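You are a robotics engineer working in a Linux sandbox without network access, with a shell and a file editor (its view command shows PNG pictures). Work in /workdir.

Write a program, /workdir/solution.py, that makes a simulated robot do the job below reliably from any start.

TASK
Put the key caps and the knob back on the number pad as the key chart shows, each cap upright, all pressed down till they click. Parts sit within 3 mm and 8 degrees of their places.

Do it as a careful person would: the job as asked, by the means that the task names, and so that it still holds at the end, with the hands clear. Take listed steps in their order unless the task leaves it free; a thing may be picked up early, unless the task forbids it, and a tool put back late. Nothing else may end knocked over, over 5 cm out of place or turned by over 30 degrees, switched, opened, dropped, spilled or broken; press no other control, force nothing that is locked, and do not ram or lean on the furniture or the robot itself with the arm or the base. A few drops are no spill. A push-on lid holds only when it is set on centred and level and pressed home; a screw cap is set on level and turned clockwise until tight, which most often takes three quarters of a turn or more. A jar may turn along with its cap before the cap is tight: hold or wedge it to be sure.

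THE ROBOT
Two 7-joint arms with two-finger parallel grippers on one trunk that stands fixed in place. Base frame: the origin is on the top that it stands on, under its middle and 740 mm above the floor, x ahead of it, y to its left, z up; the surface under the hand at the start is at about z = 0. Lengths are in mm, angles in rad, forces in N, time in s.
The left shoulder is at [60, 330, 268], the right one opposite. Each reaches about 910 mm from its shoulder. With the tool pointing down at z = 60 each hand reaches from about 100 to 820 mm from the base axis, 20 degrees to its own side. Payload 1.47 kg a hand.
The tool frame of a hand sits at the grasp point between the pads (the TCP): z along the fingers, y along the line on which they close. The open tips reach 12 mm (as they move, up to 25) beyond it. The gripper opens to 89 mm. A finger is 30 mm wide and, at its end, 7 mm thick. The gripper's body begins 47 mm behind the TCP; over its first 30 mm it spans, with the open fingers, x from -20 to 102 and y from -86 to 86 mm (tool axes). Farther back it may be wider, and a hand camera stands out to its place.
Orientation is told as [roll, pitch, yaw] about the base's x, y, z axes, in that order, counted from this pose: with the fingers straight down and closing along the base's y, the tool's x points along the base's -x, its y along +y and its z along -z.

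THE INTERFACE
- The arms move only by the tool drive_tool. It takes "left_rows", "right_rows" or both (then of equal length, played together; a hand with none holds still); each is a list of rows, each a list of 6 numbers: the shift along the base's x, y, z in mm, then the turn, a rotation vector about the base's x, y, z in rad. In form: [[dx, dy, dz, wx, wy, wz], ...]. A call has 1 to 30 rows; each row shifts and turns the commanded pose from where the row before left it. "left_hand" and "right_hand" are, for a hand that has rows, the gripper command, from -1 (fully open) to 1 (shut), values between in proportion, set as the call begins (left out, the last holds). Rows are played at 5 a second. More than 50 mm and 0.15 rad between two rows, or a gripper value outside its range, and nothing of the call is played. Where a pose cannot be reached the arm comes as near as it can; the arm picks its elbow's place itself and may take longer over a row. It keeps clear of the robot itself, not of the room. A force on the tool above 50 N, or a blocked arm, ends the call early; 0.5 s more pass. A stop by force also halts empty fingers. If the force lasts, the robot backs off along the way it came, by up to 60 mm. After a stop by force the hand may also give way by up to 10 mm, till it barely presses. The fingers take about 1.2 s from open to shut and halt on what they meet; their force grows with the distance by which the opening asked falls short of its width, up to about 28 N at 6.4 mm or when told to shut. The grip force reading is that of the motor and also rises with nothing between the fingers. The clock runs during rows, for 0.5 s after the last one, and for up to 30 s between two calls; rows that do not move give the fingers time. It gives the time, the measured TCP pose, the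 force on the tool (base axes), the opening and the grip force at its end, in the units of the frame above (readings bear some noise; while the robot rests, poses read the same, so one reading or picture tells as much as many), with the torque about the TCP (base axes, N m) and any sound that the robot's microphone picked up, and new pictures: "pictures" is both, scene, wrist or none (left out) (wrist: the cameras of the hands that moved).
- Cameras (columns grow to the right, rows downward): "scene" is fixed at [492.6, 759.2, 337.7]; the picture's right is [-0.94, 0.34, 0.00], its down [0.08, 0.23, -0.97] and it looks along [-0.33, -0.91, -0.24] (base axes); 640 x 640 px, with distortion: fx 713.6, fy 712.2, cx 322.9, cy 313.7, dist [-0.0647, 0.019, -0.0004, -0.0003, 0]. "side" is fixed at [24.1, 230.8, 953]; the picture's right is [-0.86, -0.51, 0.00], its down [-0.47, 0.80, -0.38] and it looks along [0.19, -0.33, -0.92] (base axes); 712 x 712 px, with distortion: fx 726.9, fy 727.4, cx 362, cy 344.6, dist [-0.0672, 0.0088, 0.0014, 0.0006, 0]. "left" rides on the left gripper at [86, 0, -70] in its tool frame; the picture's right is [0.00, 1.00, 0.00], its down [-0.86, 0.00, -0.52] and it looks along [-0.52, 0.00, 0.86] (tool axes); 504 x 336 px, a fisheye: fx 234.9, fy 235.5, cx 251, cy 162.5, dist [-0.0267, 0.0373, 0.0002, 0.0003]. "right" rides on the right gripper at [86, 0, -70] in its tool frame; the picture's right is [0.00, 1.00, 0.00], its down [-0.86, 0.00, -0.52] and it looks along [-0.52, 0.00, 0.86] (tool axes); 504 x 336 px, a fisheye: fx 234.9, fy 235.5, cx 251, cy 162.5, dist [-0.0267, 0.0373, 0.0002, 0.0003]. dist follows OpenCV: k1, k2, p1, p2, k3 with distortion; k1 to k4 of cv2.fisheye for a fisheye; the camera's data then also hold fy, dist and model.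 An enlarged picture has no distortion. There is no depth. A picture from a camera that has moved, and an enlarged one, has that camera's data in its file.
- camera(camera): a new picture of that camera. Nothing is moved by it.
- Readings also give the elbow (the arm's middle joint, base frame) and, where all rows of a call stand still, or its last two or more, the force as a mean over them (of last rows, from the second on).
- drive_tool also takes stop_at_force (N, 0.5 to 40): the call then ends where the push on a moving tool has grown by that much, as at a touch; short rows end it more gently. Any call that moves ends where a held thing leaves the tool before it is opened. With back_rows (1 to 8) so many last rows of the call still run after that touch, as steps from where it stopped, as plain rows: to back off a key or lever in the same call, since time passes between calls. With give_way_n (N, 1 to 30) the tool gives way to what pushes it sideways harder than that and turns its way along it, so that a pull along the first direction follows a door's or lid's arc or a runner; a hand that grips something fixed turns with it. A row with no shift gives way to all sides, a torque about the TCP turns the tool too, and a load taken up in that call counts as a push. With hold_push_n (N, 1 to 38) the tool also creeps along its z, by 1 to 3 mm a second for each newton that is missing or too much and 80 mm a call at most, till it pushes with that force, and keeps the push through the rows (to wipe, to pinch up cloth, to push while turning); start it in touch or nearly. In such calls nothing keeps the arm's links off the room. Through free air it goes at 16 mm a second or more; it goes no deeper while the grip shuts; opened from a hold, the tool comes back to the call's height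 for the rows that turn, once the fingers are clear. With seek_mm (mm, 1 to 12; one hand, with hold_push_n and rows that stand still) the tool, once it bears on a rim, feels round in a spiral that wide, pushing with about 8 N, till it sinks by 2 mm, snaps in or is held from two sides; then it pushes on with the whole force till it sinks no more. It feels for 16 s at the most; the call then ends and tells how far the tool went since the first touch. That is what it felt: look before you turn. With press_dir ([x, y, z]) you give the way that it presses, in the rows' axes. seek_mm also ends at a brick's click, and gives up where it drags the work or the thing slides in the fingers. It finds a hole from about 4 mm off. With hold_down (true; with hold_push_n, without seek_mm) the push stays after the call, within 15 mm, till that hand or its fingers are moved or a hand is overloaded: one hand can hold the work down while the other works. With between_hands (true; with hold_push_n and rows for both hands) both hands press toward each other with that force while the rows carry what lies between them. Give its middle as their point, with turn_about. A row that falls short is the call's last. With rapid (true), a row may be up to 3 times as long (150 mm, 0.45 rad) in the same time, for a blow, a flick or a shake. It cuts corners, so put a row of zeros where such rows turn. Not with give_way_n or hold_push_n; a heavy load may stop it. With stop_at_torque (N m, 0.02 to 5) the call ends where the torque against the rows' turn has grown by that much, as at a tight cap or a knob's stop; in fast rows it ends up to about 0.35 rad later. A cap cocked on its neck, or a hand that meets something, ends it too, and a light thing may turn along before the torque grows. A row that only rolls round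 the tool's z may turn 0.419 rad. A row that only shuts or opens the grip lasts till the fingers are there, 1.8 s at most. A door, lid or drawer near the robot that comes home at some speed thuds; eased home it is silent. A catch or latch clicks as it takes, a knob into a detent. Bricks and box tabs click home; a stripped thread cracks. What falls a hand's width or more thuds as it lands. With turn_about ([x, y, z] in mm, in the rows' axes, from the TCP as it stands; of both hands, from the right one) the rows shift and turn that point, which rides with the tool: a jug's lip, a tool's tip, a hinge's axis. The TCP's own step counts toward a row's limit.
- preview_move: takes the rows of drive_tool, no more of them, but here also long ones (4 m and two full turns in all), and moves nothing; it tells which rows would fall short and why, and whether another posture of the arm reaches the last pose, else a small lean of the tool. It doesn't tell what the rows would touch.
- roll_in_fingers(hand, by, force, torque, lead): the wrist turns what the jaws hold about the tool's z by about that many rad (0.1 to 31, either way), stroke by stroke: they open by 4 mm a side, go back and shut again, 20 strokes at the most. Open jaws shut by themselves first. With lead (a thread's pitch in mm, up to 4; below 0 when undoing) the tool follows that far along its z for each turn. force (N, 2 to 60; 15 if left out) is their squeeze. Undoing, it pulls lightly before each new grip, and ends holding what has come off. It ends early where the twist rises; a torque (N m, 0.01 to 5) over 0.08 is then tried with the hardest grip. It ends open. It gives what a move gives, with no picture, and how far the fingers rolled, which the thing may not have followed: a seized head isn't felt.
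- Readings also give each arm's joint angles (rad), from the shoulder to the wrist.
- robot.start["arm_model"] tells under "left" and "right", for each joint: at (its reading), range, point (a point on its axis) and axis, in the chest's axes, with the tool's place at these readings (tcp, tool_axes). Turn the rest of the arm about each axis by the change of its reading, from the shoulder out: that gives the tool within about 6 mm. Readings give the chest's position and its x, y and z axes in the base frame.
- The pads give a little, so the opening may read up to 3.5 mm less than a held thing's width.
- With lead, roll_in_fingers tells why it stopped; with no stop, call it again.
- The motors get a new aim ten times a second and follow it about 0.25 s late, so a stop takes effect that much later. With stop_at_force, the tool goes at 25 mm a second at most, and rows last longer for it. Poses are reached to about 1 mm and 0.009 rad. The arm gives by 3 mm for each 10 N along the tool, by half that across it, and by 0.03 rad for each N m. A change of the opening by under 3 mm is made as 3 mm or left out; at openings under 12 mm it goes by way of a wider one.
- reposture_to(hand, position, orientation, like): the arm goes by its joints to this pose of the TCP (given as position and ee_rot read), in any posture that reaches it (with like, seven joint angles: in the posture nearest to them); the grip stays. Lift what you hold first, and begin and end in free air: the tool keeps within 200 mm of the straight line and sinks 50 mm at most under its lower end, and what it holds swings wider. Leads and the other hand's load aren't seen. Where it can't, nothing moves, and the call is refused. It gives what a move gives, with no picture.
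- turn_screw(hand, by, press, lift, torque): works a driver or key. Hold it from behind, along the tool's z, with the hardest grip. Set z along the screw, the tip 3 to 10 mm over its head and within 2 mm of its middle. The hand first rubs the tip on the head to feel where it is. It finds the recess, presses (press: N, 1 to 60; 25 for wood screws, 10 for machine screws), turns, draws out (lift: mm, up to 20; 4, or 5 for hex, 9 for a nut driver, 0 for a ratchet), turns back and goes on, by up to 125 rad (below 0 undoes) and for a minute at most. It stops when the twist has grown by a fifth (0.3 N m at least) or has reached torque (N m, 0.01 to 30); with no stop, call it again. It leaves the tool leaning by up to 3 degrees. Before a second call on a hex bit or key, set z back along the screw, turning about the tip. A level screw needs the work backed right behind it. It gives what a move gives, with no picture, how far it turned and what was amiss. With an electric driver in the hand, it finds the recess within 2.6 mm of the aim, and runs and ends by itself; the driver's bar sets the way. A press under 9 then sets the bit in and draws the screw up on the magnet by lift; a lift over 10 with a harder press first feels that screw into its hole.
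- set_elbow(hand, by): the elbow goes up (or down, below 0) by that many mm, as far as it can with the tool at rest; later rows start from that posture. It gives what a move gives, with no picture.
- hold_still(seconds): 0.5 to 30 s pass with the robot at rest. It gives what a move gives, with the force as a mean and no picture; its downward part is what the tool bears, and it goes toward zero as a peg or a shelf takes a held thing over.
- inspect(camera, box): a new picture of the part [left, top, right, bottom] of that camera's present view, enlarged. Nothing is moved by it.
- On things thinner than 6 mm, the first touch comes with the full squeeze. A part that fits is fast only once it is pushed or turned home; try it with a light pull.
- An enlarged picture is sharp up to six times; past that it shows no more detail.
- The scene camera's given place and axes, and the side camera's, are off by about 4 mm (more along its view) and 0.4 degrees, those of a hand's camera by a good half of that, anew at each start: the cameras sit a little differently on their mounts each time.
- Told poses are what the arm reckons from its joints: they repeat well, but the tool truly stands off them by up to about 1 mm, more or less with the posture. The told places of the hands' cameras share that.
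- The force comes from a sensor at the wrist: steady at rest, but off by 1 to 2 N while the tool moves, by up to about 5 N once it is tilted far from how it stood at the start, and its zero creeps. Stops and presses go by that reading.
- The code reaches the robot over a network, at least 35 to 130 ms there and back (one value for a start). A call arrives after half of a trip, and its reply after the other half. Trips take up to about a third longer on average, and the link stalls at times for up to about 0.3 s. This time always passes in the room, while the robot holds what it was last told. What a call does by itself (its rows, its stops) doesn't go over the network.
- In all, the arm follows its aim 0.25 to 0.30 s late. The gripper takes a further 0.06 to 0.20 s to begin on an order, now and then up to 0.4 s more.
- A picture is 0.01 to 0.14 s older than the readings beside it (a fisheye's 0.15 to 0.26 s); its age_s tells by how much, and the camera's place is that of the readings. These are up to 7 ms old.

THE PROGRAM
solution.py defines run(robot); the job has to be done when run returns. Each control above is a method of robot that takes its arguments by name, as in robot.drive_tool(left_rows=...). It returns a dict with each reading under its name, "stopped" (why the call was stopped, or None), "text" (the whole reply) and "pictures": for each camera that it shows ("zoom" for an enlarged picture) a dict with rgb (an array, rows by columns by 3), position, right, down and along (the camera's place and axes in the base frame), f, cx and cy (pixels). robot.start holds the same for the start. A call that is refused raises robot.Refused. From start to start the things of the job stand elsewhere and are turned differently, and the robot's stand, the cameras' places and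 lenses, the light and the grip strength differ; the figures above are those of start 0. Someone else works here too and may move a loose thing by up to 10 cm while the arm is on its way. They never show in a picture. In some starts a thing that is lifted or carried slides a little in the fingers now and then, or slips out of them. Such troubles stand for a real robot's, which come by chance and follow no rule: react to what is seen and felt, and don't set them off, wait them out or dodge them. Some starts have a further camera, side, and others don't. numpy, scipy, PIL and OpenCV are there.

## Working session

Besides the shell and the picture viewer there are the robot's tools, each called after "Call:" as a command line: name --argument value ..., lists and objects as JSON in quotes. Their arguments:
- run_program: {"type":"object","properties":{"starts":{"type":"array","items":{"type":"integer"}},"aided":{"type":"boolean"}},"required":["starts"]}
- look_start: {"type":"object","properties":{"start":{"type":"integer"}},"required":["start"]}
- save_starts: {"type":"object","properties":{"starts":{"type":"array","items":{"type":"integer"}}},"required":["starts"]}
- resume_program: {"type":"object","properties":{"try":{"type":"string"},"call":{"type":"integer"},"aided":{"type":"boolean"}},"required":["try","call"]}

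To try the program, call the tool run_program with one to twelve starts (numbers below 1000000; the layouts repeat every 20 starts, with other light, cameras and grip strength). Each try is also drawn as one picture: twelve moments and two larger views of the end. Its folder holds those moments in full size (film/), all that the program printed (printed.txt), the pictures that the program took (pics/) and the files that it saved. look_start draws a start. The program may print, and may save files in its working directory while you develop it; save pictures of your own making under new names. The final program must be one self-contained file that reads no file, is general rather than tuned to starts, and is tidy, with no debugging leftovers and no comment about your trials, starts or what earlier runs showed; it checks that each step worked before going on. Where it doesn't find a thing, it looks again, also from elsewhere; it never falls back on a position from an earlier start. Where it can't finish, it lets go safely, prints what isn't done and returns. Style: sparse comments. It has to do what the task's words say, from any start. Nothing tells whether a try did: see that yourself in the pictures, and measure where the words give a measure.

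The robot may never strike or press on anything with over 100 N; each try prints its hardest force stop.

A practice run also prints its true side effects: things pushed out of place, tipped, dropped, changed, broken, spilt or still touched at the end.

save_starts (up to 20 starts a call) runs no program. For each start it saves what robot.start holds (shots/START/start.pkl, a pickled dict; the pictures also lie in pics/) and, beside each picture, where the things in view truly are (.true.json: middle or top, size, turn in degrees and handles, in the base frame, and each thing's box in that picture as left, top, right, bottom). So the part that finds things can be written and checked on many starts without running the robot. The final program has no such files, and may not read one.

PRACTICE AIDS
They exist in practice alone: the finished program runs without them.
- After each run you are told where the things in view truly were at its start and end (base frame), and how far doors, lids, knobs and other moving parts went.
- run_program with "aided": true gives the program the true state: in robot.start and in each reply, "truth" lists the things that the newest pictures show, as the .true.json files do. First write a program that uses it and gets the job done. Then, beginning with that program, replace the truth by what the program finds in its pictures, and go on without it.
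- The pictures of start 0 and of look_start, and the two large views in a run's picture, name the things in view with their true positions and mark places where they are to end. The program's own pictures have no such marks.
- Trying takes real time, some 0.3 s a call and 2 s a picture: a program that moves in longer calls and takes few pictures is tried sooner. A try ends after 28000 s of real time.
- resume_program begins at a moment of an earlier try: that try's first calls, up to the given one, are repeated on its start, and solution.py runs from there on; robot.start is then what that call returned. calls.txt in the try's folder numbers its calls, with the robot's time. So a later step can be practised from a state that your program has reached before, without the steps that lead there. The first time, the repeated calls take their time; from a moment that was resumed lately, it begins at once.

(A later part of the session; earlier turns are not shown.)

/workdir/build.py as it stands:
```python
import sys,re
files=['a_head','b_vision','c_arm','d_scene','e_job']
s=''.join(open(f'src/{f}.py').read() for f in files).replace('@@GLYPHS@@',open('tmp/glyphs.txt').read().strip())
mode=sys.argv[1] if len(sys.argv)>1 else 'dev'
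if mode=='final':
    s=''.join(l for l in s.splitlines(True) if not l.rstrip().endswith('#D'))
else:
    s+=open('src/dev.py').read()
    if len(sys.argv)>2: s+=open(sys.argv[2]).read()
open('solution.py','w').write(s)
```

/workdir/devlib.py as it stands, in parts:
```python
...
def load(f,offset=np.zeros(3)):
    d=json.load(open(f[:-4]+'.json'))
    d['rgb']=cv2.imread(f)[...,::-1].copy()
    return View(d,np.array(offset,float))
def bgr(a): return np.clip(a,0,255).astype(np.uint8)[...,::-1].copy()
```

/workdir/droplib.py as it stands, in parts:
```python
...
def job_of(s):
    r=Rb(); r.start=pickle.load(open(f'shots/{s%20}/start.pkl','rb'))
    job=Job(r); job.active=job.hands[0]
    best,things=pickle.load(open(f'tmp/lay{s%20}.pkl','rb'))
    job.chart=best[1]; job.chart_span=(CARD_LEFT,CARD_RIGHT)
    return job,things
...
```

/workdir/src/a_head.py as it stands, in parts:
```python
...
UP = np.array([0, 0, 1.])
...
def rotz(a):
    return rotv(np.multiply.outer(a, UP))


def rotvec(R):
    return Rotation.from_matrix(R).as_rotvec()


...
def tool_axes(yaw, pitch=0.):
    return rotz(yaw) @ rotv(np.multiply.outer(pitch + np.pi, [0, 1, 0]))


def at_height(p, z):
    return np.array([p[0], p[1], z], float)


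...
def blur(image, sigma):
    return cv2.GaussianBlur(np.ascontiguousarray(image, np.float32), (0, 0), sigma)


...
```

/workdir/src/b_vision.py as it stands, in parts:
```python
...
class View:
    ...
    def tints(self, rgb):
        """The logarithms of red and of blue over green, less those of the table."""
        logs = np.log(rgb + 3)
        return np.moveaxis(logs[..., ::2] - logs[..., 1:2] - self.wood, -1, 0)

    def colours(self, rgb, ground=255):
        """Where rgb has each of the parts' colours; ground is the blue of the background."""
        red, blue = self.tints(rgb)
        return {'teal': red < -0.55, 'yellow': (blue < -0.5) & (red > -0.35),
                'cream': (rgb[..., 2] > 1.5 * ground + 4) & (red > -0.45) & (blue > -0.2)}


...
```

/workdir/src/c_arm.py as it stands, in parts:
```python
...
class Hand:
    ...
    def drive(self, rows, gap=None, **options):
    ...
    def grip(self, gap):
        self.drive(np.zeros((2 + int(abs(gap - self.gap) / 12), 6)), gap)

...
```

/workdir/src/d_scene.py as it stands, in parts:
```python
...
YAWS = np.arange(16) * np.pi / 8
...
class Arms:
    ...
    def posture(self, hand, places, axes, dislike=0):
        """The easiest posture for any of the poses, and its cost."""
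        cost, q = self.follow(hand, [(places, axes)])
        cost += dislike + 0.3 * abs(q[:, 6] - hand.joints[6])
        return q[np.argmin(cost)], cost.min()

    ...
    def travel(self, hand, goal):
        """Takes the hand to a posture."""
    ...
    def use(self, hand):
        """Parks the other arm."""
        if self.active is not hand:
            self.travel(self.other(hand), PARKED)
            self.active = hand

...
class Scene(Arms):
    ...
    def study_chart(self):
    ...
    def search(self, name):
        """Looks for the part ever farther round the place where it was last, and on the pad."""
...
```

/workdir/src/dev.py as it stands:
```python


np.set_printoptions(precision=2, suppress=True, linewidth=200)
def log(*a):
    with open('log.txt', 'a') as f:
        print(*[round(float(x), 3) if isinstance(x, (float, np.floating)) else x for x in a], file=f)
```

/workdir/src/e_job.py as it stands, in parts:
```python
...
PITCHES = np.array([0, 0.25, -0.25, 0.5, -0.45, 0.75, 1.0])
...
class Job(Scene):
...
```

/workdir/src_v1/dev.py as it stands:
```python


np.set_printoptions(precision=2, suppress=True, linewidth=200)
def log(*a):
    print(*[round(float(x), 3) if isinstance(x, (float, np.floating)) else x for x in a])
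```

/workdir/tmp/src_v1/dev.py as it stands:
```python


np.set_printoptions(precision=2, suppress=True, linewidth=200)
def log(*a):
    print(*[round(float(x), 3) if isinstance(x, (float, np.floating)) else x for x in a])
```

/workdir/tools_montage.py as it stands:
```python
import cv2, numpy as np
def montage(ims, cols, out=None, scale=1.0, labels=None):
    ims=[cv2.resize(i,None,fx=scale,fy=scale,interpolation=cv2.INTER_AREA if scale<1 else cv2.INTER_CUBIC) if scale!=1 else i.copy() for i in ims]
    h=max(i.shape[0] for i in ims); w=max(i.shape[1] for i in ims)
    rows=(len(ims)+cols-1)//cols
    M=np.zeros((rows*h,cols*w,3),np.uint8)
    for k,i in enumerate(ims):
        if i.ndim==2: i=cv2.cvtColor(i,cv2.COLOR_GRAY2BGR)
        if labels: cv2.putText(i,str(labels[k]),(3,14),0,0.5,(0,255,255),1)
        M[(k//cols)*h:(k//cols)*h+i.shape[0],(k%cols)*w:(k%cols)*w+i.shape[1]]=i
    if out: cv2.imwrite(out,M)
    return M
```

```bash
cd /workdir && cat devlib.py | head -60; cat droplib.py; cat tmp/t8.py; grep -n "knob" runs/018_start{31,38,39}/log.txt | cut -c1-170 | head -70
```

```text
import sys,json,glob,re,os
sys.path.insert(0,'/workdir')
from solution import *
from tools_montage import montage
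def load(f,offset=np.zeros(3)):
    d=json.load(open(f[:-4]+'.json'))
    d['rgb']=cv2.imread(f)[...,::-1].copy()
    return View(d,np.array(offset,float))
def bgr(a): return np.clip(a,0,255).astype(np.uint8)[...,::-1].copy()
from devlib import *
import pickle
np.set_printoptions(precision=2,suppress=True,linewidth=220)
class Rb:
    class Refused(Exception): pass
def job_of(s):
    r=Rb(); r.start=pickle.load(open(f'shots/{s%20}/start.pkl','rb'))
    job=Job(r); job.active=job.hands[0]
    best,things=pickle.load(open(f'tmp/lay{s%20}.pkl','rb'))
    job.chart=best[1]; job.chart_span=(CARD_LEFT,CARD_RIGHT)
    return job,things
def mk(d,wood):
    v=View.__new__(View); v.__dict__.update(d); v.wood=wood; return v
def drops(pat='runs/016_start*'):
    out=[]
    for r in sorted(glob.glob(pat)):
        s=int(r.split('start')[1])
        for f in sorted(glob.glob(r+'/drop*.pkl'),key=lambda f:int(re.findall(r'drop(\d+)',f)[0])):
            d=pickle.load(open(f,'rb')); d['id']=f"{s}.{re.findall(r'drop(.*).pkl',f)[0]}"
            job,_=job_of(s); w=job.hands[0].wood
            d['close']=[mk(v,w) for v in d['close']]; d['wide']=[mk(v,w) for v in d['wide']]
            job.pad=d['pad']; job.seated=set(d['seated'])
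            job.loose={n:Part(rotz(y),t-SIZE[n][2]/2*UP,True) for n,(_,t,y) in d['loose'].items() if n!=d['name']}
            d['job']=job
            out.append(d)
    return out
def draw(v, name, R, t):
    im = bgr(v.rgb * 1.3); pts, c = surface_points(name)
    ray = v.eye - t
    for p, n1, n2 in pts[c:]:
        if max(R @ n1 @ ray, R @ n2 @ ray) > 0:
            u = v.project(R @ p + t); cv2.circle(im, (int(u[0]), int(u[1])), 3, (0, 0, 255) if p[2] > 6.9 else (255, 0, 0) if p[2] < -6.9 else (0, 255, 0), -1)
    return im
from droplib import *
import time
for s in range(20):
    job,things=job_of(s)
    small=[n for n in CAPS if n not in TEAL]
    for t in things.values():
        c=np.array(t['centre']); yaw=np.radians(t['yaw'])
        if t['name']=='number pad': job.pad=np.r_[at_height(c,0)-rotz(yaw)@PAD_MIDDLE,yaw]
        elif t['name']=='volume knob': job.loose['knob']=Part(np.eye(3),c,True)
        elif t['name']=='long key cap': job.loose['+']=Part(rotz(yaw),c,True)
        elif t['name']=='key cap': job.loose[small.pop(0)]=Part(rotz(yaw),c,True)
    out=[];t0=time.time()
    for n in job.loose:
        c=[p[0] for p in job.options(n,job.hands,True)]
        if min(c,default=99)>15:
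            out.append(f"{n}@{job.loose[n].middle[:2].astype(int)}:"+','.join(f"{p[1].__name__[0]}{p[2].side[0]}{p[0]:.0f}" for p in job.options(n,job.hands)))
    print(s,'wall',job.room[0,1],'park',job.clearance(job.hands[1],PARKED[None],PARKED).round(),' '.join(out),round(time.time()-t0,1))
runs/018_start31/log.txt:319:  shape knob [ 395. -138.   14.] 4 0.816 [ 395.31 -137.39    8.36] tilt 0.781
runs/018_start31/log.txt:320:== knob fit right 0.361 [ 0.52 -0.09  0.    2.51 -0.    0.72  2.15] 1.0 1436.6
runs/018_start31/log.txt:323:  knob held [np.float64(-0.4666666666666668), np.float64(1.8857251328777522), 0]
runs/018_start31/log.txt:325:TROUBLE knob it does not stand on its stem [ 334.1 -101.4   72.9] 22.7
runs/018_start31/log.txt:328:  shape knob [275.38 -79.77  25.  ] 4 0.806 [ 334.12 -101.06   28.98] tilt 4.319
runs/018_start31/log.txt:329:  shape knob [ 334.12 -101.06   28.98] 4 0.797 [ 333.33 -101.39   28.98] tilt 8.078
runs/018_start31/log.txt:330:== knob seat right 0.006 [ 0.7  -0.19  0.    2.61 -0.    0.71  0.56] 1517.9
runs/018_start38/log.txt:196:  shape knob [ 340. -298.   14.] 4 0.68 [ 339.54 -295.8     7.7 ] tilt 2.392
runs/018_start38/log.txt:197:== knob fit left 5.765 [ 1.15  0.9   0.    1.05  0.    1.2  -1.43] 1.5 856.3
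runs/018_start38/log.txt:200:  knob held [np.float64(-0.2999999999999998), np.float64(0.7518294914013908), 0]
runs/018_start38/log.txt:202:TROUBLE knob it does not stand on its stem [ 381.9 -126.9   71.9] 22.8
runs/018_start38/log.txt:205:  shape knob [434. 460.  14.] 4 0.336 [405.16 447.89  12.61] tilt 4.866
runs/018_start38/log.txt:206:  shape knob [434. 473.  14.] 4 0.304 [434.59 499.3   13.77] tilt 55.616
runs/018_start38/log.txt:207:  shape knob [435. 486.  14.] 4 0.305 [434.64 502.66  12.12] tilt 73.84
runs/018_start38/log.txt:208:  shape knob [434. 499.  14.] 4 0.315 [433.3  478.67  11.77] tilt 64.546
runs/018_start38/log.txt:209:  shape knob [ 323.23 -115.29   25.  ] 4 0.694 [ 383.63 -127.59   25.38] tilt 81.599
runs/018_start38/log.txt:210:  shape knob [ 383.63 -127.59   25.38] 4 0.733 [ 382.83 -126.67   27.23] tilt 2.855
runs/018_start38/log.txt:211:== knob seat left 0.109 [ 0.96  0.43  0.    1.82  0.    0.89 -0.34] 1005.2
runs/018_start39/log.txt:177:  shape knob [409. -89.  14.] 4 0.812 [410.62 -89.66   7.84] tilt 0.498
runs/018_start39/log.txt:178:== knob fit left 3.701 [ 0.88  0.39  0.    1.89  0.    0.87 -2.17] 1.0 779.3
runs/018_start39/log.txt:181:  knob held [np.float64(-0.6333333333333329), np.float64(0.5501975574712643), 0]
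runs/018_start39/log.txt:183:TROUBLE knob it does not stand on its stem [376.8  11.2  71.4] 22.8
runs/018_start39/log.txt:186:  shape knob [324.14  43.75  25.  ] 4 0.761 [376.32  12.72  27.2 ] tilt 6.555
runs/018_start39/log.txt:187:  shape knob [376.32  12.72  27.2 ] 4 0.74 [377.13  12.42  28.17] tilt 6.221
runs/018_start39/log.txt:188:== knob seat left 0.012 [ 0.79  0.1   0.    2.29  0.    0.75 -0.85] 861.5
```

```bash
cd /workdir && cat > exp8.py <<'EOF'


def run(robot):
    job = Job(robot)
    job.study_chart()
    hand = job.hands[0]
    job.use(hand)
    p = np.array([143.5, -275, 140])
    q, cost = job.posture(hand, p, tool_axes(YAWS))
    job.travel(hand, np.array([1.29, 0.57, 0., 1.6, 0.54, 1.02, 1.31]))
    log(hand.position, hand.yaw, hand.pitch, hand.joints)
    rows = [[0, 0, -10, 0, 0, 0]] * 10
    r = robot.preview_move(left_rows=rows)
    log({k: v for k, v in r.items() if k != 'pictures'})
    hand.grip(44)
    r = robot.preview_move(left_rows=rows)
    log(r['text'])
    hand.drive(np.array(rows[:7]))
    log(hand.reply['text'])
    rows = [[10, 5, 0, 0, 0, 0]] * 4 + [[0, 0, -10, 0, 0, 0]] * 8
    r = robot.preview_move(left_rows=rows)
    log(r['text'])
    robot.camera(camera='scene')
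EOF
python3 build.py dev exp8.py; ls runs/018_start39/pics | tail -32
```

```text
673_zoom.json
673_zoom.png
675_zoom.json
675_zoom.png
676_zoom.json
676_zoom.png
677_zoom.json
677_zoom.png
679_zoom.json
679_zoom.png
682_zoom.json
682_zoom.png
684_zoom.json
684_zoom.png
686_zoom.json
686_zoom.png
688_zoom.json
688_zoom.png
690_zoom.json
690_zoom.png
692_zoom.json
692_zoom.png
694_zoom.json
694_zoom.png
697_zoom.json
697_zoom.png
698_zoom.json
698_zoom.png
712_zoom.json
712_zoom.png
714_zoom.json
714_zoom.png
```

Call:
run_program --starts '[31]'

```text
start 31: the program ran to its end; ended at 14 s after 11 calls; force stops 0; side effects: none; picture: runs/019_start31/film.png
truly, at the start (base frame, mm): number pad middle [277.0, -80.0, 15.0], turned -81.0 degrees; volume knob middle [395.0, -136.0, 9.0], turned -142.0 degrees; key cap middle [436.0, -92.0, 7.0], turned -72.0 degrees; key cap middle [186.0, -168.0, 7.0], turned -88.0 degrees; key cap middle [443.0, 108.0, 7.0], turned -171.0 degrees; key cap middle [231.0, 193.0, 7.0], turned -81.0 degrees; key cap middle [396.0, -179.0, 7.0], turned 175.0 degrees; key cap middle [251.0, -215.0, 7.0], turned -31.0 degrees; key cap middle [419.0, -13.0, 7.0], turned -177.0 degrees; key cap middle [351.0, 67.0, 7.0], turned -72.0 degrees; long key cap middle [432.0, -310.0, 7.0], turned -96.0 degrees; key cap middle [222.0, 156.0, 7.0], turned -86.0 degrees; key cap middle [338.0, -229.0, 7.0], turned -8.0 degrees; key cap middle [331.0, 113.0, 7.0], turned -175.0 degrees; key cap middle [365.0, 17.0, 7.0], turned -76.0 degrees; key cap middle [296.0, 7.0, 7.0], turned 164.0 degrees
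truly, at the end (base frame, mm): number pad middle [277.0, -80.0, 15.0], turned -81.0 degrees; volume knob middle [395.0, -136.0, 9.0], turned -142.0 degrees; key cap middle [436.0, -92.0, 7.0], turned -72.0 degrees; key cap middle [186.0, -168.0, 7.0], turned -88.0 degrees; key cap middle [443.0, 108.0, 7.0], turned -171.0 degrees; key cap middle [231.0, 193.0, 7.0], turned -81.0 degrees; key cap middle [396.0, -179.0, 7.0], turned 175.0 degrees; key cap middle [251.0, -215.0, 7.0], turned -31.0 degrees; key cap middle [419.0, -13.0, 7.0], turned -177.0 degrees; key cap middle [351.0, 67.0, 7.0], turned -72.0 degrees; long key cap middle [432.0, -310.0, 7.0], turned -96.0 degrees; key cap middle [222.0, 156.0, 7.0], turned -86.0 degrees; key cap middle [338.0, -229.0, 7.0], turned -8.0 degrees; key cap middle [331.0, 113.0, 7.0], turned -175.0 degrees; key cap middle [365.0, 17.0, 7.0], turned -76.0 degrees; key cap middle [296.0, 7.0, 7.0], turned 164.0 degrees
```

```bash
cd /workdir && cut -c1-1500 runs/019_start31/log.txt; sed -n '174,190p' runs/018_start39/log.txt; tail -50 runs/018_start39/calls.txt | tr '\n' ';'
```

```text
chart 0.83 [489.44 -70.84  -1.55   0.5    4.11] wall -646.0
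read 0.957 []
[ 144.2 -276.9  127.2] -2.822 -0.454 [1.28 0.57 0.02 1.6  0.53 1.01 1.32]
{'stopped': None, 'text': "left hand would fall short: row 4, 5, 6, 7, 8, 9, 10 (row 4: the arm would meet the robot's body; short by 10.0 mm and 0.0 rad; another posture of the arm reaches the last pose)", 'left hand would fall short': "row 4, 5, 6, 7, 8, 9, 10 (row 4: the arm would meet the robot's body; short by 10.0 mm and 0.0 rad; another posture of the arm reaches the last pose)"}
left hand would fall short: row 2, 3, 4, 5, 6, 7, 8, 9, 10 (row 2: the arm would meet the robot's body; short by 4.0 mm and 0.0 rad; no clear posture reaches the last pose from here; it does with the tool turned by [-0.105, -0.227, 0.087] rad about the base axes)
clock: 14.1
left_position: [143.9, -276.7, 110.6]
left_ee_rot: [0.005, -0.454, -2.822]
left_force: [-0.7, -0.4, 0.3]
left_torque: [0.05, -0.11, -0.01]
left_finger_gap: 44.0
left_finger_force: 0.1
left_joint angles: [1.272, 0.592, 0.024, 1.616, 0.538, 0.981, 1.299]
left_elbow: [119.9, 132.1, 482.0]
left hand out of reach, approached as far as the arm can: row 2 (row 2: the arm would meet the robot's body; short by 4.0 mm and 0.0 rad)
right_position: [420.8, -365.9, 576.6]
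right_ee_rot: [0.002, -0.004, -1.74]
right_force: [-0.3, -0.3, -0.4]
right_torque: [0.04, -0.02, 0.0]
right_finger_gap: 88.8
right_finger_force: 0.0
right_joint angles: [1.581, -0.009, -1.665, 0.949, -0.014, 2.19, -1.492]
right_elbow: [111.9, -337.1, 560.9]
left joints allow a turn about the tool's z of: [0.0, -0.698]
chest position: [-0.0, 0.1, 267.9]
chest axes: [[1.0, 0.0, 0.0], [0.0, 1.0, 0.0], [0.0, 0.0, 1.0]]
every row is in reach
  stands 0 0.988 [0.29 0.76 0.  ] -0.327
    ['heard: snap'] [281.   66.3  56.2]
  press 1.35 -0.25 [-2.3  3.8 10.9] True
  shape knob [409. -89.  14.] 4 0.812 [410.62 -89.66   7.84] tilt 0.498
== knob fit left 3.701 [ 0.88  0.39  0.    1.89  0.    0.87 -2.17] 1.0 779.3
  table 0.077 z err -0.092 0 xy [-0.67  0.33]
  pad [-0.26  0.5  -0.   -0.  ] free z -0.189 -93.735 9 9
  knob held [np.float64(-0.6333333333333329), np.float64(0.5501975574712643), 0]
  set (0, 0) [ 0.26 -0.52 31.47] True [ 0.34 -0.03 19.07] home 23.5 [-0.2  0.6  0.8]
TROUBLE knob it does not stand on its stem [376.8  11.2  71.4] 22.8
outline 0.872 [324.  44.  14.] 1.52
pad [0, 18] [317.95  44.15  -0.63  -1.63]
  shape knob [324.14  43.75  25.  ] 4 0.761 [376.32  12.72  27.2 ] tilt 6.555
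  shape knob [376.32  12.72  27.2 ] 4 0.74 [377.13  12.42  28.17] tilt 6.221
== knob seat left 0.012 [ 0.79  0.1   0.    2.29  0.    0.75 -0.85] 861.5
  pad [-0.59  1.09 -0.   -0.  ] free z -0.181 -93.673 8 8
    ['heard: snap'] [376.3  12.6  60.2]
610 820.0 s inspect;611 823.2 s reposture_to;612 823.3 s inspect;613 824.8 s reposture_to;614 824.9 s inspect;615 825.1 s inspect;616 825.2 s inspect;617 826.8 s reposture_to;618 826.9 s inspect;619 827.1 s inspect;620 827.3 s inspect;621 829.5 s reposture_to;622 829.6 s inspect;623 829.8 s inspect;624 830.0 s inspect;625 835.0 s reposture_to;626 835.1 s inspect;627 841.1 s reposture_to;628 841.2 s inspect;629 844.1 s reposture_to;630 844.2 s inspect;631 846.8 s reposture_to;632 847.0 s inspect;633 853.2 s reposture_to;634 853.3 s inspect;635 855.2 s reposture_to;636 855.3 s inspect;637 859.4 s reposture_to;638 859.5 s inspect;639 861.5 s reposture_to;640 861.6 s inspect;641 865.8 s reposture_to;642 867.3 s drive_tool;643 867.4 s inspect;644 867.9 s inspect;645 870.4 s drive_tool;646 871.8 s drive_tool;647 874.0 s drive_tool;648 875.0 s drive_tool;649 876.1 s drive_tool;650 877.1 s drive_tool;651 878.1 s drive_tool;652 879.2 s drive_tool;653 880.2 s drive_tool;654 881.4 s drive_tool;655 883.1 s reposture_to;656 886.7 s drive_tool;657 887.0 s inspect;658 889.1 s reposture_to;659 889.2 s inspect;
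```

```bash
cd /workdir && cat > exp8.py <<'EOF'


import re
def probe(robot, hand, p, yaw, pitch, top=200):
    axes = tool_axes(yaw, pitch)
    rows = [np.r_[at_height(p, top) - hand.position, rotvec(axes @ hand.axes.T)].tolist()] + [[0, 0, -(top - 26) / 29, 0, 0, 0]] * 29
    text = robot.preview_move(**{hand.side + '_rows': rows})['text']
    m = re.search(r'\(row (\d+): ([^;]*)', text)
    return (0, '', '') if not m else (top - (int(m[1]) - 1) * (top - 26) / 29, m[2], text.split(';')[-1])


def run(robot):
    job = Job(robot)
    job.study_chart()
    hand = job.hands[0]
    job.use(hand)
    hand.grip(44)
    why = Counter()
    for yaw in np.arange(8) * np.pi / 4:
        q, cost = job.posture(hand, np.array([200, -240, 260.]), tool_axes(np.array([yaw])))
        try: job.travel(hand, q)
        except Trouble as t: log(t); continue
        log('yaw', np.degrees(yaw), cost, hand.joints)
        for x in range(215, 80, -18):
            line = []
            for y in range(-200, -340, -18):
                z, w, rest = probe(robot, hand, np.array([x, y, 0.]), yaw, 0)
                why[w] += 1
                line.append(f'{z:4.0f}' + ('b' if 'body' in w else ' ' if not w else '?') + ('a' if 'another' in rest else ' '))
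            log(x, ''.join(line))
    log(why)
EOF
python3 build.py dev exp8.py; python3 - <<'EOF'
import glob,os
fs=sorted(glob.glob('/workdir/runs/018_start39/pics/*_zoom.png'),key=lambda f:int(os.path.basename(f).split('_')[0]))
print([os.path.basename(f)[:3] for f in fs[-45:]])
EOF
sed -n '585,610p' runs/018_start39/calls.txt | tr '\n' ';'
```

```text
['496', '508', '519', '525', '537', '549', '555', '566', '578', '584', '596', '610', '616', '627', '629', '632', '635', '638', '641', '650', '656', '661', '663', '665', '667', '668', '669', '671', '672', '673', '675', '676', '677', '679', '682', '684', '686', '688', '690', '692', '694', '697', '698', '712', '714']
585 779.3 s reposture_to;586 779.4 s inspect;587 783.4 s drive_tool;588 786.3 s reposture_to;589 786.4 s inspect;590 787.8 s drive_tool;591 791.1 s drive_tool;592 792.1 s drive_tool;593 793.1 s drive_tool;594 794.9 s drive_tool;595 796.4 s drive_tool;596 799.6 s drive_tool;597 799.7 s inspect;598 801.2 s drive_tool;599 802.2 s drive_tool;600 807.1 s drive_tool;601 808.5 s drive_tool;602 809.6 s drive_tool;603 809.7 s inspect;604 810.9 s drive_tool;605 812.1 s drive_tool;606 813.8 s reposture_to;607 816.4 s drive_tool;608 816.5 s inspect;609 820.0 s reposture_to;610 820.0 s inspect;
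```

Call:
run_program --starts '[31]'

```text
start 31: the program ran to its end; ended at 78 s after 525 calls; force stops 0; side effects: none; picture: runs/020_start31/film.png
truly, at the start (base frame, mm): number pad middle [277.0, -80.0, 15.0], turned -81.0 degrees; volume knob middle [395.0, -136.0, 9.0], turned -142.0 degrees; key cap middle [436.0, -92.0, 7.0], turned -72.0 degrees; key cap middle [186.0, -168.0, 7.0], turned -88.0 degrees; key cap middle [443.0, 108.0, 7.0], turned -171.0 degrees; key cap middle [231.0, 193.0, 7.0], turned -81.0 degrees; key cap middle [396.0, -179.0, 7.0], turned 175.0 degrees; key cap middle [251.0, -215.0, 7.0], turned -31.0 degrees; key cap middle [419.0, -13.0, 7.0], turned -177.0 degrees; key cap middle [351.0, 67.0, 7.0], turned -72.0 degrees; long key cap middle [432.0, -310.0, 7.0], turned -96.0 degrees; key cap middle [222.0, 156.0, 7.0], turned -86.0 degrees; key cap middle [338.0, -229.0, 7.0], turned -8.0 degrees; key cap middle [331.0, 113.0, 7.0], turned -175.0 degrees; key cap middle [365.0, 17.0, 7.0], turned -76.0 degrees; key cap middle [296.0, 7.0, 7.0], turned 164.0 degrees
truly, at the end (base frame, mm): number pad middle [277.0, -80.0, 15.0], turned -81.0 degrees; volume knob middle [395.0, -136.0, 9.0], turned -142.0 degrees; key cap middle [436.0, -92.0, 7.0], turned -72.0 degrees; key cap middle [186.0, -168.0, 7.0], turned -88.0 degrees; key cap middle [443.0, 108.0, 7.0], turned -171.0 degrees; key cap middle [231.0, 193.0, 7.0], turned -81.0 degrees; key cap middle [396.0, -179.0, 7.0], turned 175.0 degrees; key cap middle [251.0, -215.0, 7.0], turned -31.0 degrees; key cap middle [419.0, -13.0, 7.0], turned -177.0 degrees; key cap middle [351.0, 67.0, 7.0], turned -72.0 degrees; long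 key cap middle [432.0, -310.0, 7.0], turned -96.0 degrees; key cap middle [222.0, 156.0, 7.0], turned -86.0 degrees; key cap middle [338.0, -229.0, 7.0], turned -8.0 degrees; key cap middle [331.0, 113.0, 7.0], turned -175.0 degrees; key cap middle [365.0, 17.0, 7.0], turned -76.0 degrees; key cap middle [296.0, 7.0, 7.0], turned 164.0 degrees
```

```bash
cd /workdir && cat runs/020_start31/log.txt; python3 - <<'EOF'
from devlib import *
ims=[cv2.resize(cv2.imread(f'runs/018_start39/pics/{k}_zoom.png'),(420,420)) for k in (627,629,632,698)]
cv2.imwrite('tmp/m.png',np.hstack(ims))
EOF
```

```text
chart 0.836 [490.72 -69.69  -1.55   0.5    2.6 ] wall -646.0
read 0.958 []
yaw 0.0 14.0 [ 1.29  0.39  0.04  1.44 -0.02  1.32 -1.8 ]
215    0     0     0     0   200?  200?  200?  200? 
197    0     0     0   200?a 200?  200?  200?  200? 
179    0     0     0   200?  200?  200?  200?  200? 
161    0     0     0   200?  200?  200?  200?  200? 
143    0     0   200?  200?  200?  200?  200?  200? 
125    0   200?  200?  200?  200?  200?  200?  200? 
107  200?  200?  200?  200?  200?  200?  200?  200? 
89  200?  200?  200?  200?  200?  200?  200?  200? 
yaw 45.0 14.217 [ 1.35  0.39 -0.03  1.44  0.01  1.32 -1.03]
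215    0     0   182?a 194?  194?  194?a   0     0  
197    0   200?a 200?  200?  200?  200?  200?  200?a
179  200?a 200?  200?  200?  200?  200?  200?  200? 
161  200?  200?  200?  200?  200?  200?  200?  200? 
143  200?  200?  200?  200?  200?  200?  200?  200? 
125  200?  200?  200?  200?  200?  200?  200?  200? 
107  200?  200?  200?  200?  200?  200?  200?  200? 
89  200?  200?  200?  200?  200?  200?  200?  200? 
yaw 90.0 14.246 [ 1.32  0.39  0.02  1.44 -0.01  1.32 -0.24]
215    0     0     0     0     0     0     0    38b 
197    0     0     0     0     0    44b  200?  200? 
179    0     0     0     0   200?  200?  200?  200? 
161    0     0     0   200?  200?  200?  200?  200? 
143  188?a 194?  200?  200?  200?  200?  200?  200? 
125  200?  200?  200?  200?  200?  200?  200?  200? 
107  200?  200?  200?  200?  200?  200?  200?  200? 
89  200?  200?  200?  200?  200?  200?  200?  200? 
yaw 135.0 14.243 [ 1.32  0.39  0.01  1.44 -0.    1.31  0.55]
215    0     0     0     0     0     0     0     0  
197    0     0     0     0    38b   38b    0     0  
179    0     0    32b  200?  200?  200?  200?  200? 
161    0     0   200?  200?  200?  200?  200?  200? 
143    0   200?  200?  200?  200?  200?  200?  200? 
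125  200?a 200?  200?  200?  200?  200?  200?  200? 
107  200?a 200?  200?  200?  200?  200?  200?  200? 
89  200?a 200?  200?  200?  200?  200?  200?  200? 
yaw 180.0 14.221 [ 1.32  0.39  0.01  1.44 -0.    1.31  1.33]
215    0     0     0     0     0     0     0     0  
197    0     0     0     0     0     0     0     0  
179    0     0     0     0   194?a 200?  200?  200? 
161    0     0     0   194?a 200?  200?  200?  200? 
143    0     0    44b  200?  200?  200?  200?  200? 
125    0   200?  200?  200?  200?  200?  200?  200? 
107  200?  200?  200?  200?  200?  200?  200?  200? 
89  200?  200?  200?  200?  200?  200?  200?  200? 
yaw 225.0 14.188 [1.33 0.39 0.   1.44 0.   1.31 2.11]
215    0     0     0     0     0     0     0     0  
197    0     0     0     0     0     0     0     0  
179    0     0     0     0   194?a 200?  200?  200? 
161    0     0     0   200?a 200?  200?  200?  200? 
143    0     0   200?a 200?  200?  200?  200?  200? 
125    0   200?a 200?  200?  200?  200?  200?  200? 
107    0   200?a 200?  200?  200?  200?  200?  200? 
89    0   200?  200?  200?  200?  200?  200?  200? 
yaw 270.0 82.86 [ 1.97  0.52 -0.86  1.43  0.4   1.36  2.66]
215    0     0     0     0     0     0     0    32b 
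197    0     0     0     0     0    44b  200?  200? 
179    0     0     0     0   200?  200?  200?  200? 
161    0     0     0     0   200?  200?  200?  200? 
143    0     0     0   200?  200?  200?  200?  200? 
125    0   200?a 200?  200?  200?  200?  200?  200? 
107    0   200?a 200?  200?  200?  200?  200?  200? 
89    0   200?  200?  200?  200?  200?  200?  200? 
yaw 315.0 16.83 [ 1.01  0.42  0.41  1.43 -0.17  1.33 -2.49]
215    0     0     0     0     0     0     0     0  
197    0     0     0     0    38b   38b    0     0  
179    0     0    32b  200?  200?  200?  200?  200? 
161    0     0   200?  200?  200?  200?  200?  200? 
143    0   200?  200?  200?  200?  200?  200?  200? 
125  200?a 200?  200?  200?  200?  200?  200?  200? 
107  200?a 200?  200?  200?  200?  200?  200?  200? 
89  200?a 200?  200?  200?  200?  200?  200?  200? 
Counter({'the arm would meet the other arm': 343, '': 158, "the arm would meet the robot's body": 11})
```

View /workdir/tmp/m.png

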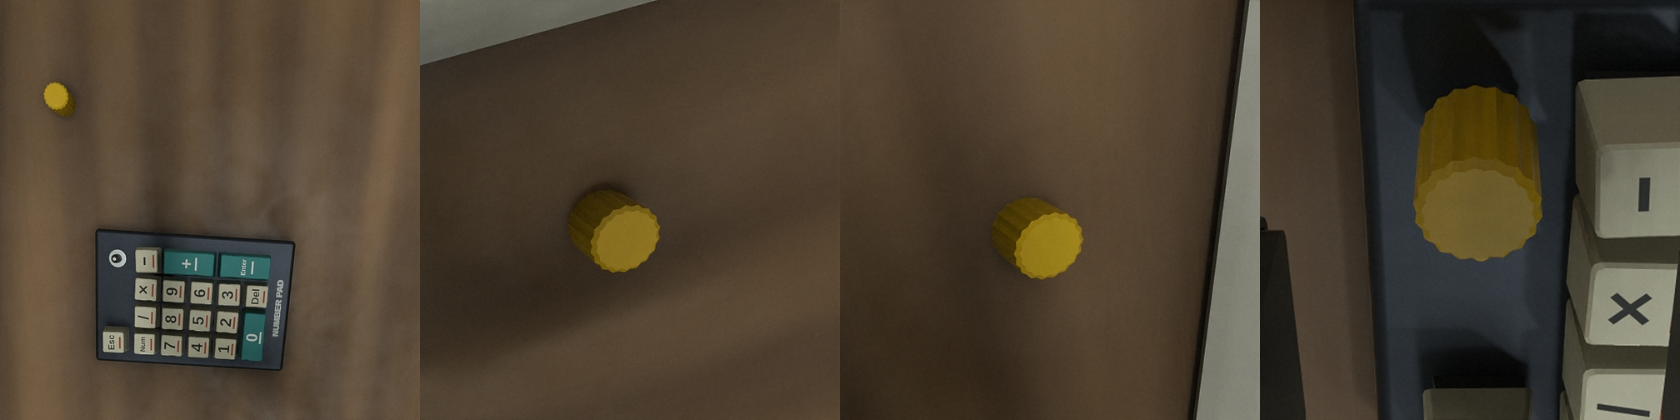

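```bash
cd /workdir && cat > exp8.py <<'EOF'


import re, pickle
def probe(robot, hand, centre, theta, z, axes, r0, r1):
    u = rotz(theta)[:, 0]
    p = at_height(centre + r0 * u, z)
    step = (r0 - r1) / 28
    rows = [np.r_[p + 100 * UP - hand.position, rotvec(axes @ hand.axes.T)].tolist(), [0, 0, -100, 0, 0, 0]] + [np.r_[-u * step, 0, 0, 0].tolist()] * 28
    text = robot.preview_move(**{hand.side + '_rows': rows})['text']
    m = re.search(r'\(row (\d+): ([^;]*); short by ([\d.]+)', text)
    if not m: return r1, 'free'
    if int(m[1]) < 3: return np.nan, m[2]
    return r0 - (int(m[1]) - 2) * step + float(m[3]), m[2]


def run(robot):
    job = Job(robot)
    job.study_chart()
    hand = job.hands[0]
    job.use(hand)
    base = job.hands[1].model.base
    data = []
    job.travel(hand, job.posture(hand, np.array([300, -120, 260.]), tool_axes(np.array([np.pi + 0.6]), -0.6))[0])
    log(hand.joints, hand.position)
    hand.grip(0)
    for theta in (0, 0.5, 1.0, 1.5):
        line = []
        for z in (0, 15, 30, 50, 70, 90, 110, 140, 170, 200, 240, 280, 320):
            axes = tool_axes(np.pi + theta, -1.4)
            r, why = probe(robot, hand, base, theta, z, axes, 170, 40)
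            data.append(('base', theta, z, axes, 0, r, why, hand.joints))
            line.append(f'{z}:{r:.0f}{why.split()[-1][0]}')
        log('tip', theta, axes[:, 2], *line)
    rng = np.random.default_rng(0)
    for gap in (26, 45):
        hand.grip(gap)
        for yaw0 in (np.pi / 2, np.pi, 3 * np.pi / 2 - 0.5, 0.2):
            job.travel(hand, job.posture(hand, np.array([290, -150, 260.]), tool_axes(np.array([yaw0])))[0])
            for k in range(45):
                theta, pitch, yaw = rng.uniform(0, 1.5), rng.choice(PITCHES), yaw0 + rng.uniform(-0.8, 0.8)
                axes, z = tool_axes(yaw, pitch), rng.choice([27, 27, 27, 60, 110])
                r, why = probe(robot, hand, base, theta, z, axes, 240, 60)
                data.append(('base', theta, z, axes, gap, r, why, hand.joints))
                theta = rng.uniform(-1.2, 1.2)
                r, why = probe(robot, hand, np.zeros(3), theta, z, axes, 240, 60)
                data.append(('trunk', theta, z, axes, gap, r, why, hand.joints))
    pickle.dump((data, job.hands[1].joints), open('guard.pkl', 'wb'))
    log(Counter((d[0], d[6], bool(np.isnan(d[5]))) for d in data))
EOF
python3 build.py dev exp8.py; python3 - <<'EOF'
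from devlib import *
from droplib import *
job,_=job_of(19)
ims=[]
for k in (650,656,698):
    v=load(f'runs/018_start39/pics/{k}_zoom.png'); v.wood=job.hands[0].wood
    m=v.colours(blur(v.rgb,3))['yellow']
    red,blue=v.tints(blur(v.rgb,3))
    print(v.wood, [ (red[y,x].round(2),blue[y,x].round(2)) for x,y in [(len(m)//2,len(m)//2),(len(m)//2,len(m)//3)]])
    ims.append(cv2.resize(np.vstack([bgr(v.rgb),bgr(np.dstack([m*255]*3))]),(400,800)))
cv2.imwrite('tmp/m.png',np.hstack(ims))
EOF
```

```text
[ 0.33 -0.31] [(np.float64(-0.34), np.float64(0.18)), (np.float64(-0.44), np.float64(0.37))]
[ 0.33 -0.31] [(np.float64(-0.19), np.float64(-0.24)), (np.float64(-0.05), np.float64(-1.77))]
[ 0.33 -0.31] [(np.float64(-0.16), np.float64(-0.4)), (np.float64(-0.05), np.float64(-1.79))]
```

Call:
run_program --starts '[31]'

```text
start 31: the program ran to its end; ended at 118 s after 788 calls; force stops 0; side effects: none; picture: runs/021_start31/film.png
truly, at the start (base frame, mm): number pad middle [277.0, -80.0, 15.0], turned -81.0 degrees; volume knob middle [395.0, -136.0, 9.0], turned -142.0 degrees; key cap middle [436.0, -92.0, 7.0], turned -72.0 degrees; key cap middle [186.0, -168.0, 7.0], turned -88.0 degrees; key cap middle [443.0, 108.0, 7.0], turned -171.0 degrees; key cap middle [231.0, 193.0, 7.0], turned -81.0 degrees; key cap middle [396.0, -179.0, 7.0], turned 175.0 degrees; key cap middle [251.0, -215.0, 7.0], turned -31.0 degrees; key cap middle [419.0, -13.0, 7.0], turned -177.0 degrees; key cap middle [351.0, 67.0, 7.0], turned -72.0 degrees; long key cap middle [432.0, -310.0, 7.0], turned -96.0 degrees; key cap middle [222.0, 156.0, 7.0], turned -86.0 degrees; key cap middle [338.0, -229.0, 7.0], turned -8.0 degrees; key cap middle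 [331.0, 113.0, 7.0], turned -175.0 degrees; key cap middle [365.0, 17.0, 7.0], turned -76.0 degrees; key cap middle [296.0, 7.0, 7.0], turned 164.0 degrees
truly, at the end (base frame, mm): number pad middle [277.0, -80.0, 15.0], turned -81.0 degrees; volume knob middle [395.0, -136.0, 9.0], turned -142.0 degrees; key cap middle [436.0, -92.0, 7.0], turned -72.0 degrees; key cap middle [186.0, -168.0, 7.0], turned -88.0 degrees; key cap middle [443.0, 108.0, 7.0], turned -171.0 degrees; key cap middle [231.0, 193.0, 7.0], turned -81.0 degrees; key cap middle [396.0, -179.0, 7.0], turned 175.0 degrees; key cap middle [251.0, -215.0, 7.0], turned -31.0 degrees; key cap middle [419.0, -13.0, 7.0], turned -177.0 degrees; key cap middle [351.0, 67.0, 7.0], turned -72.0 degrees; long key cap middle [432.0, -310.0, 7.0], turned -96.0 degrees; key cap middle [222.0, 156.0, 7.0], turned -86.0 degrees; key cap middle [338.0, -229.0, 7.0], turned -8.0 degrees; key cap middle [331.0, 113.0, 7.0], turned -175.0 degrees; key cap middle [365.0, 17.0, 7.0], turned -76.0 degrees; key cap middle [296.0, 7.0, 7.0], turned 164.0 degrees
```

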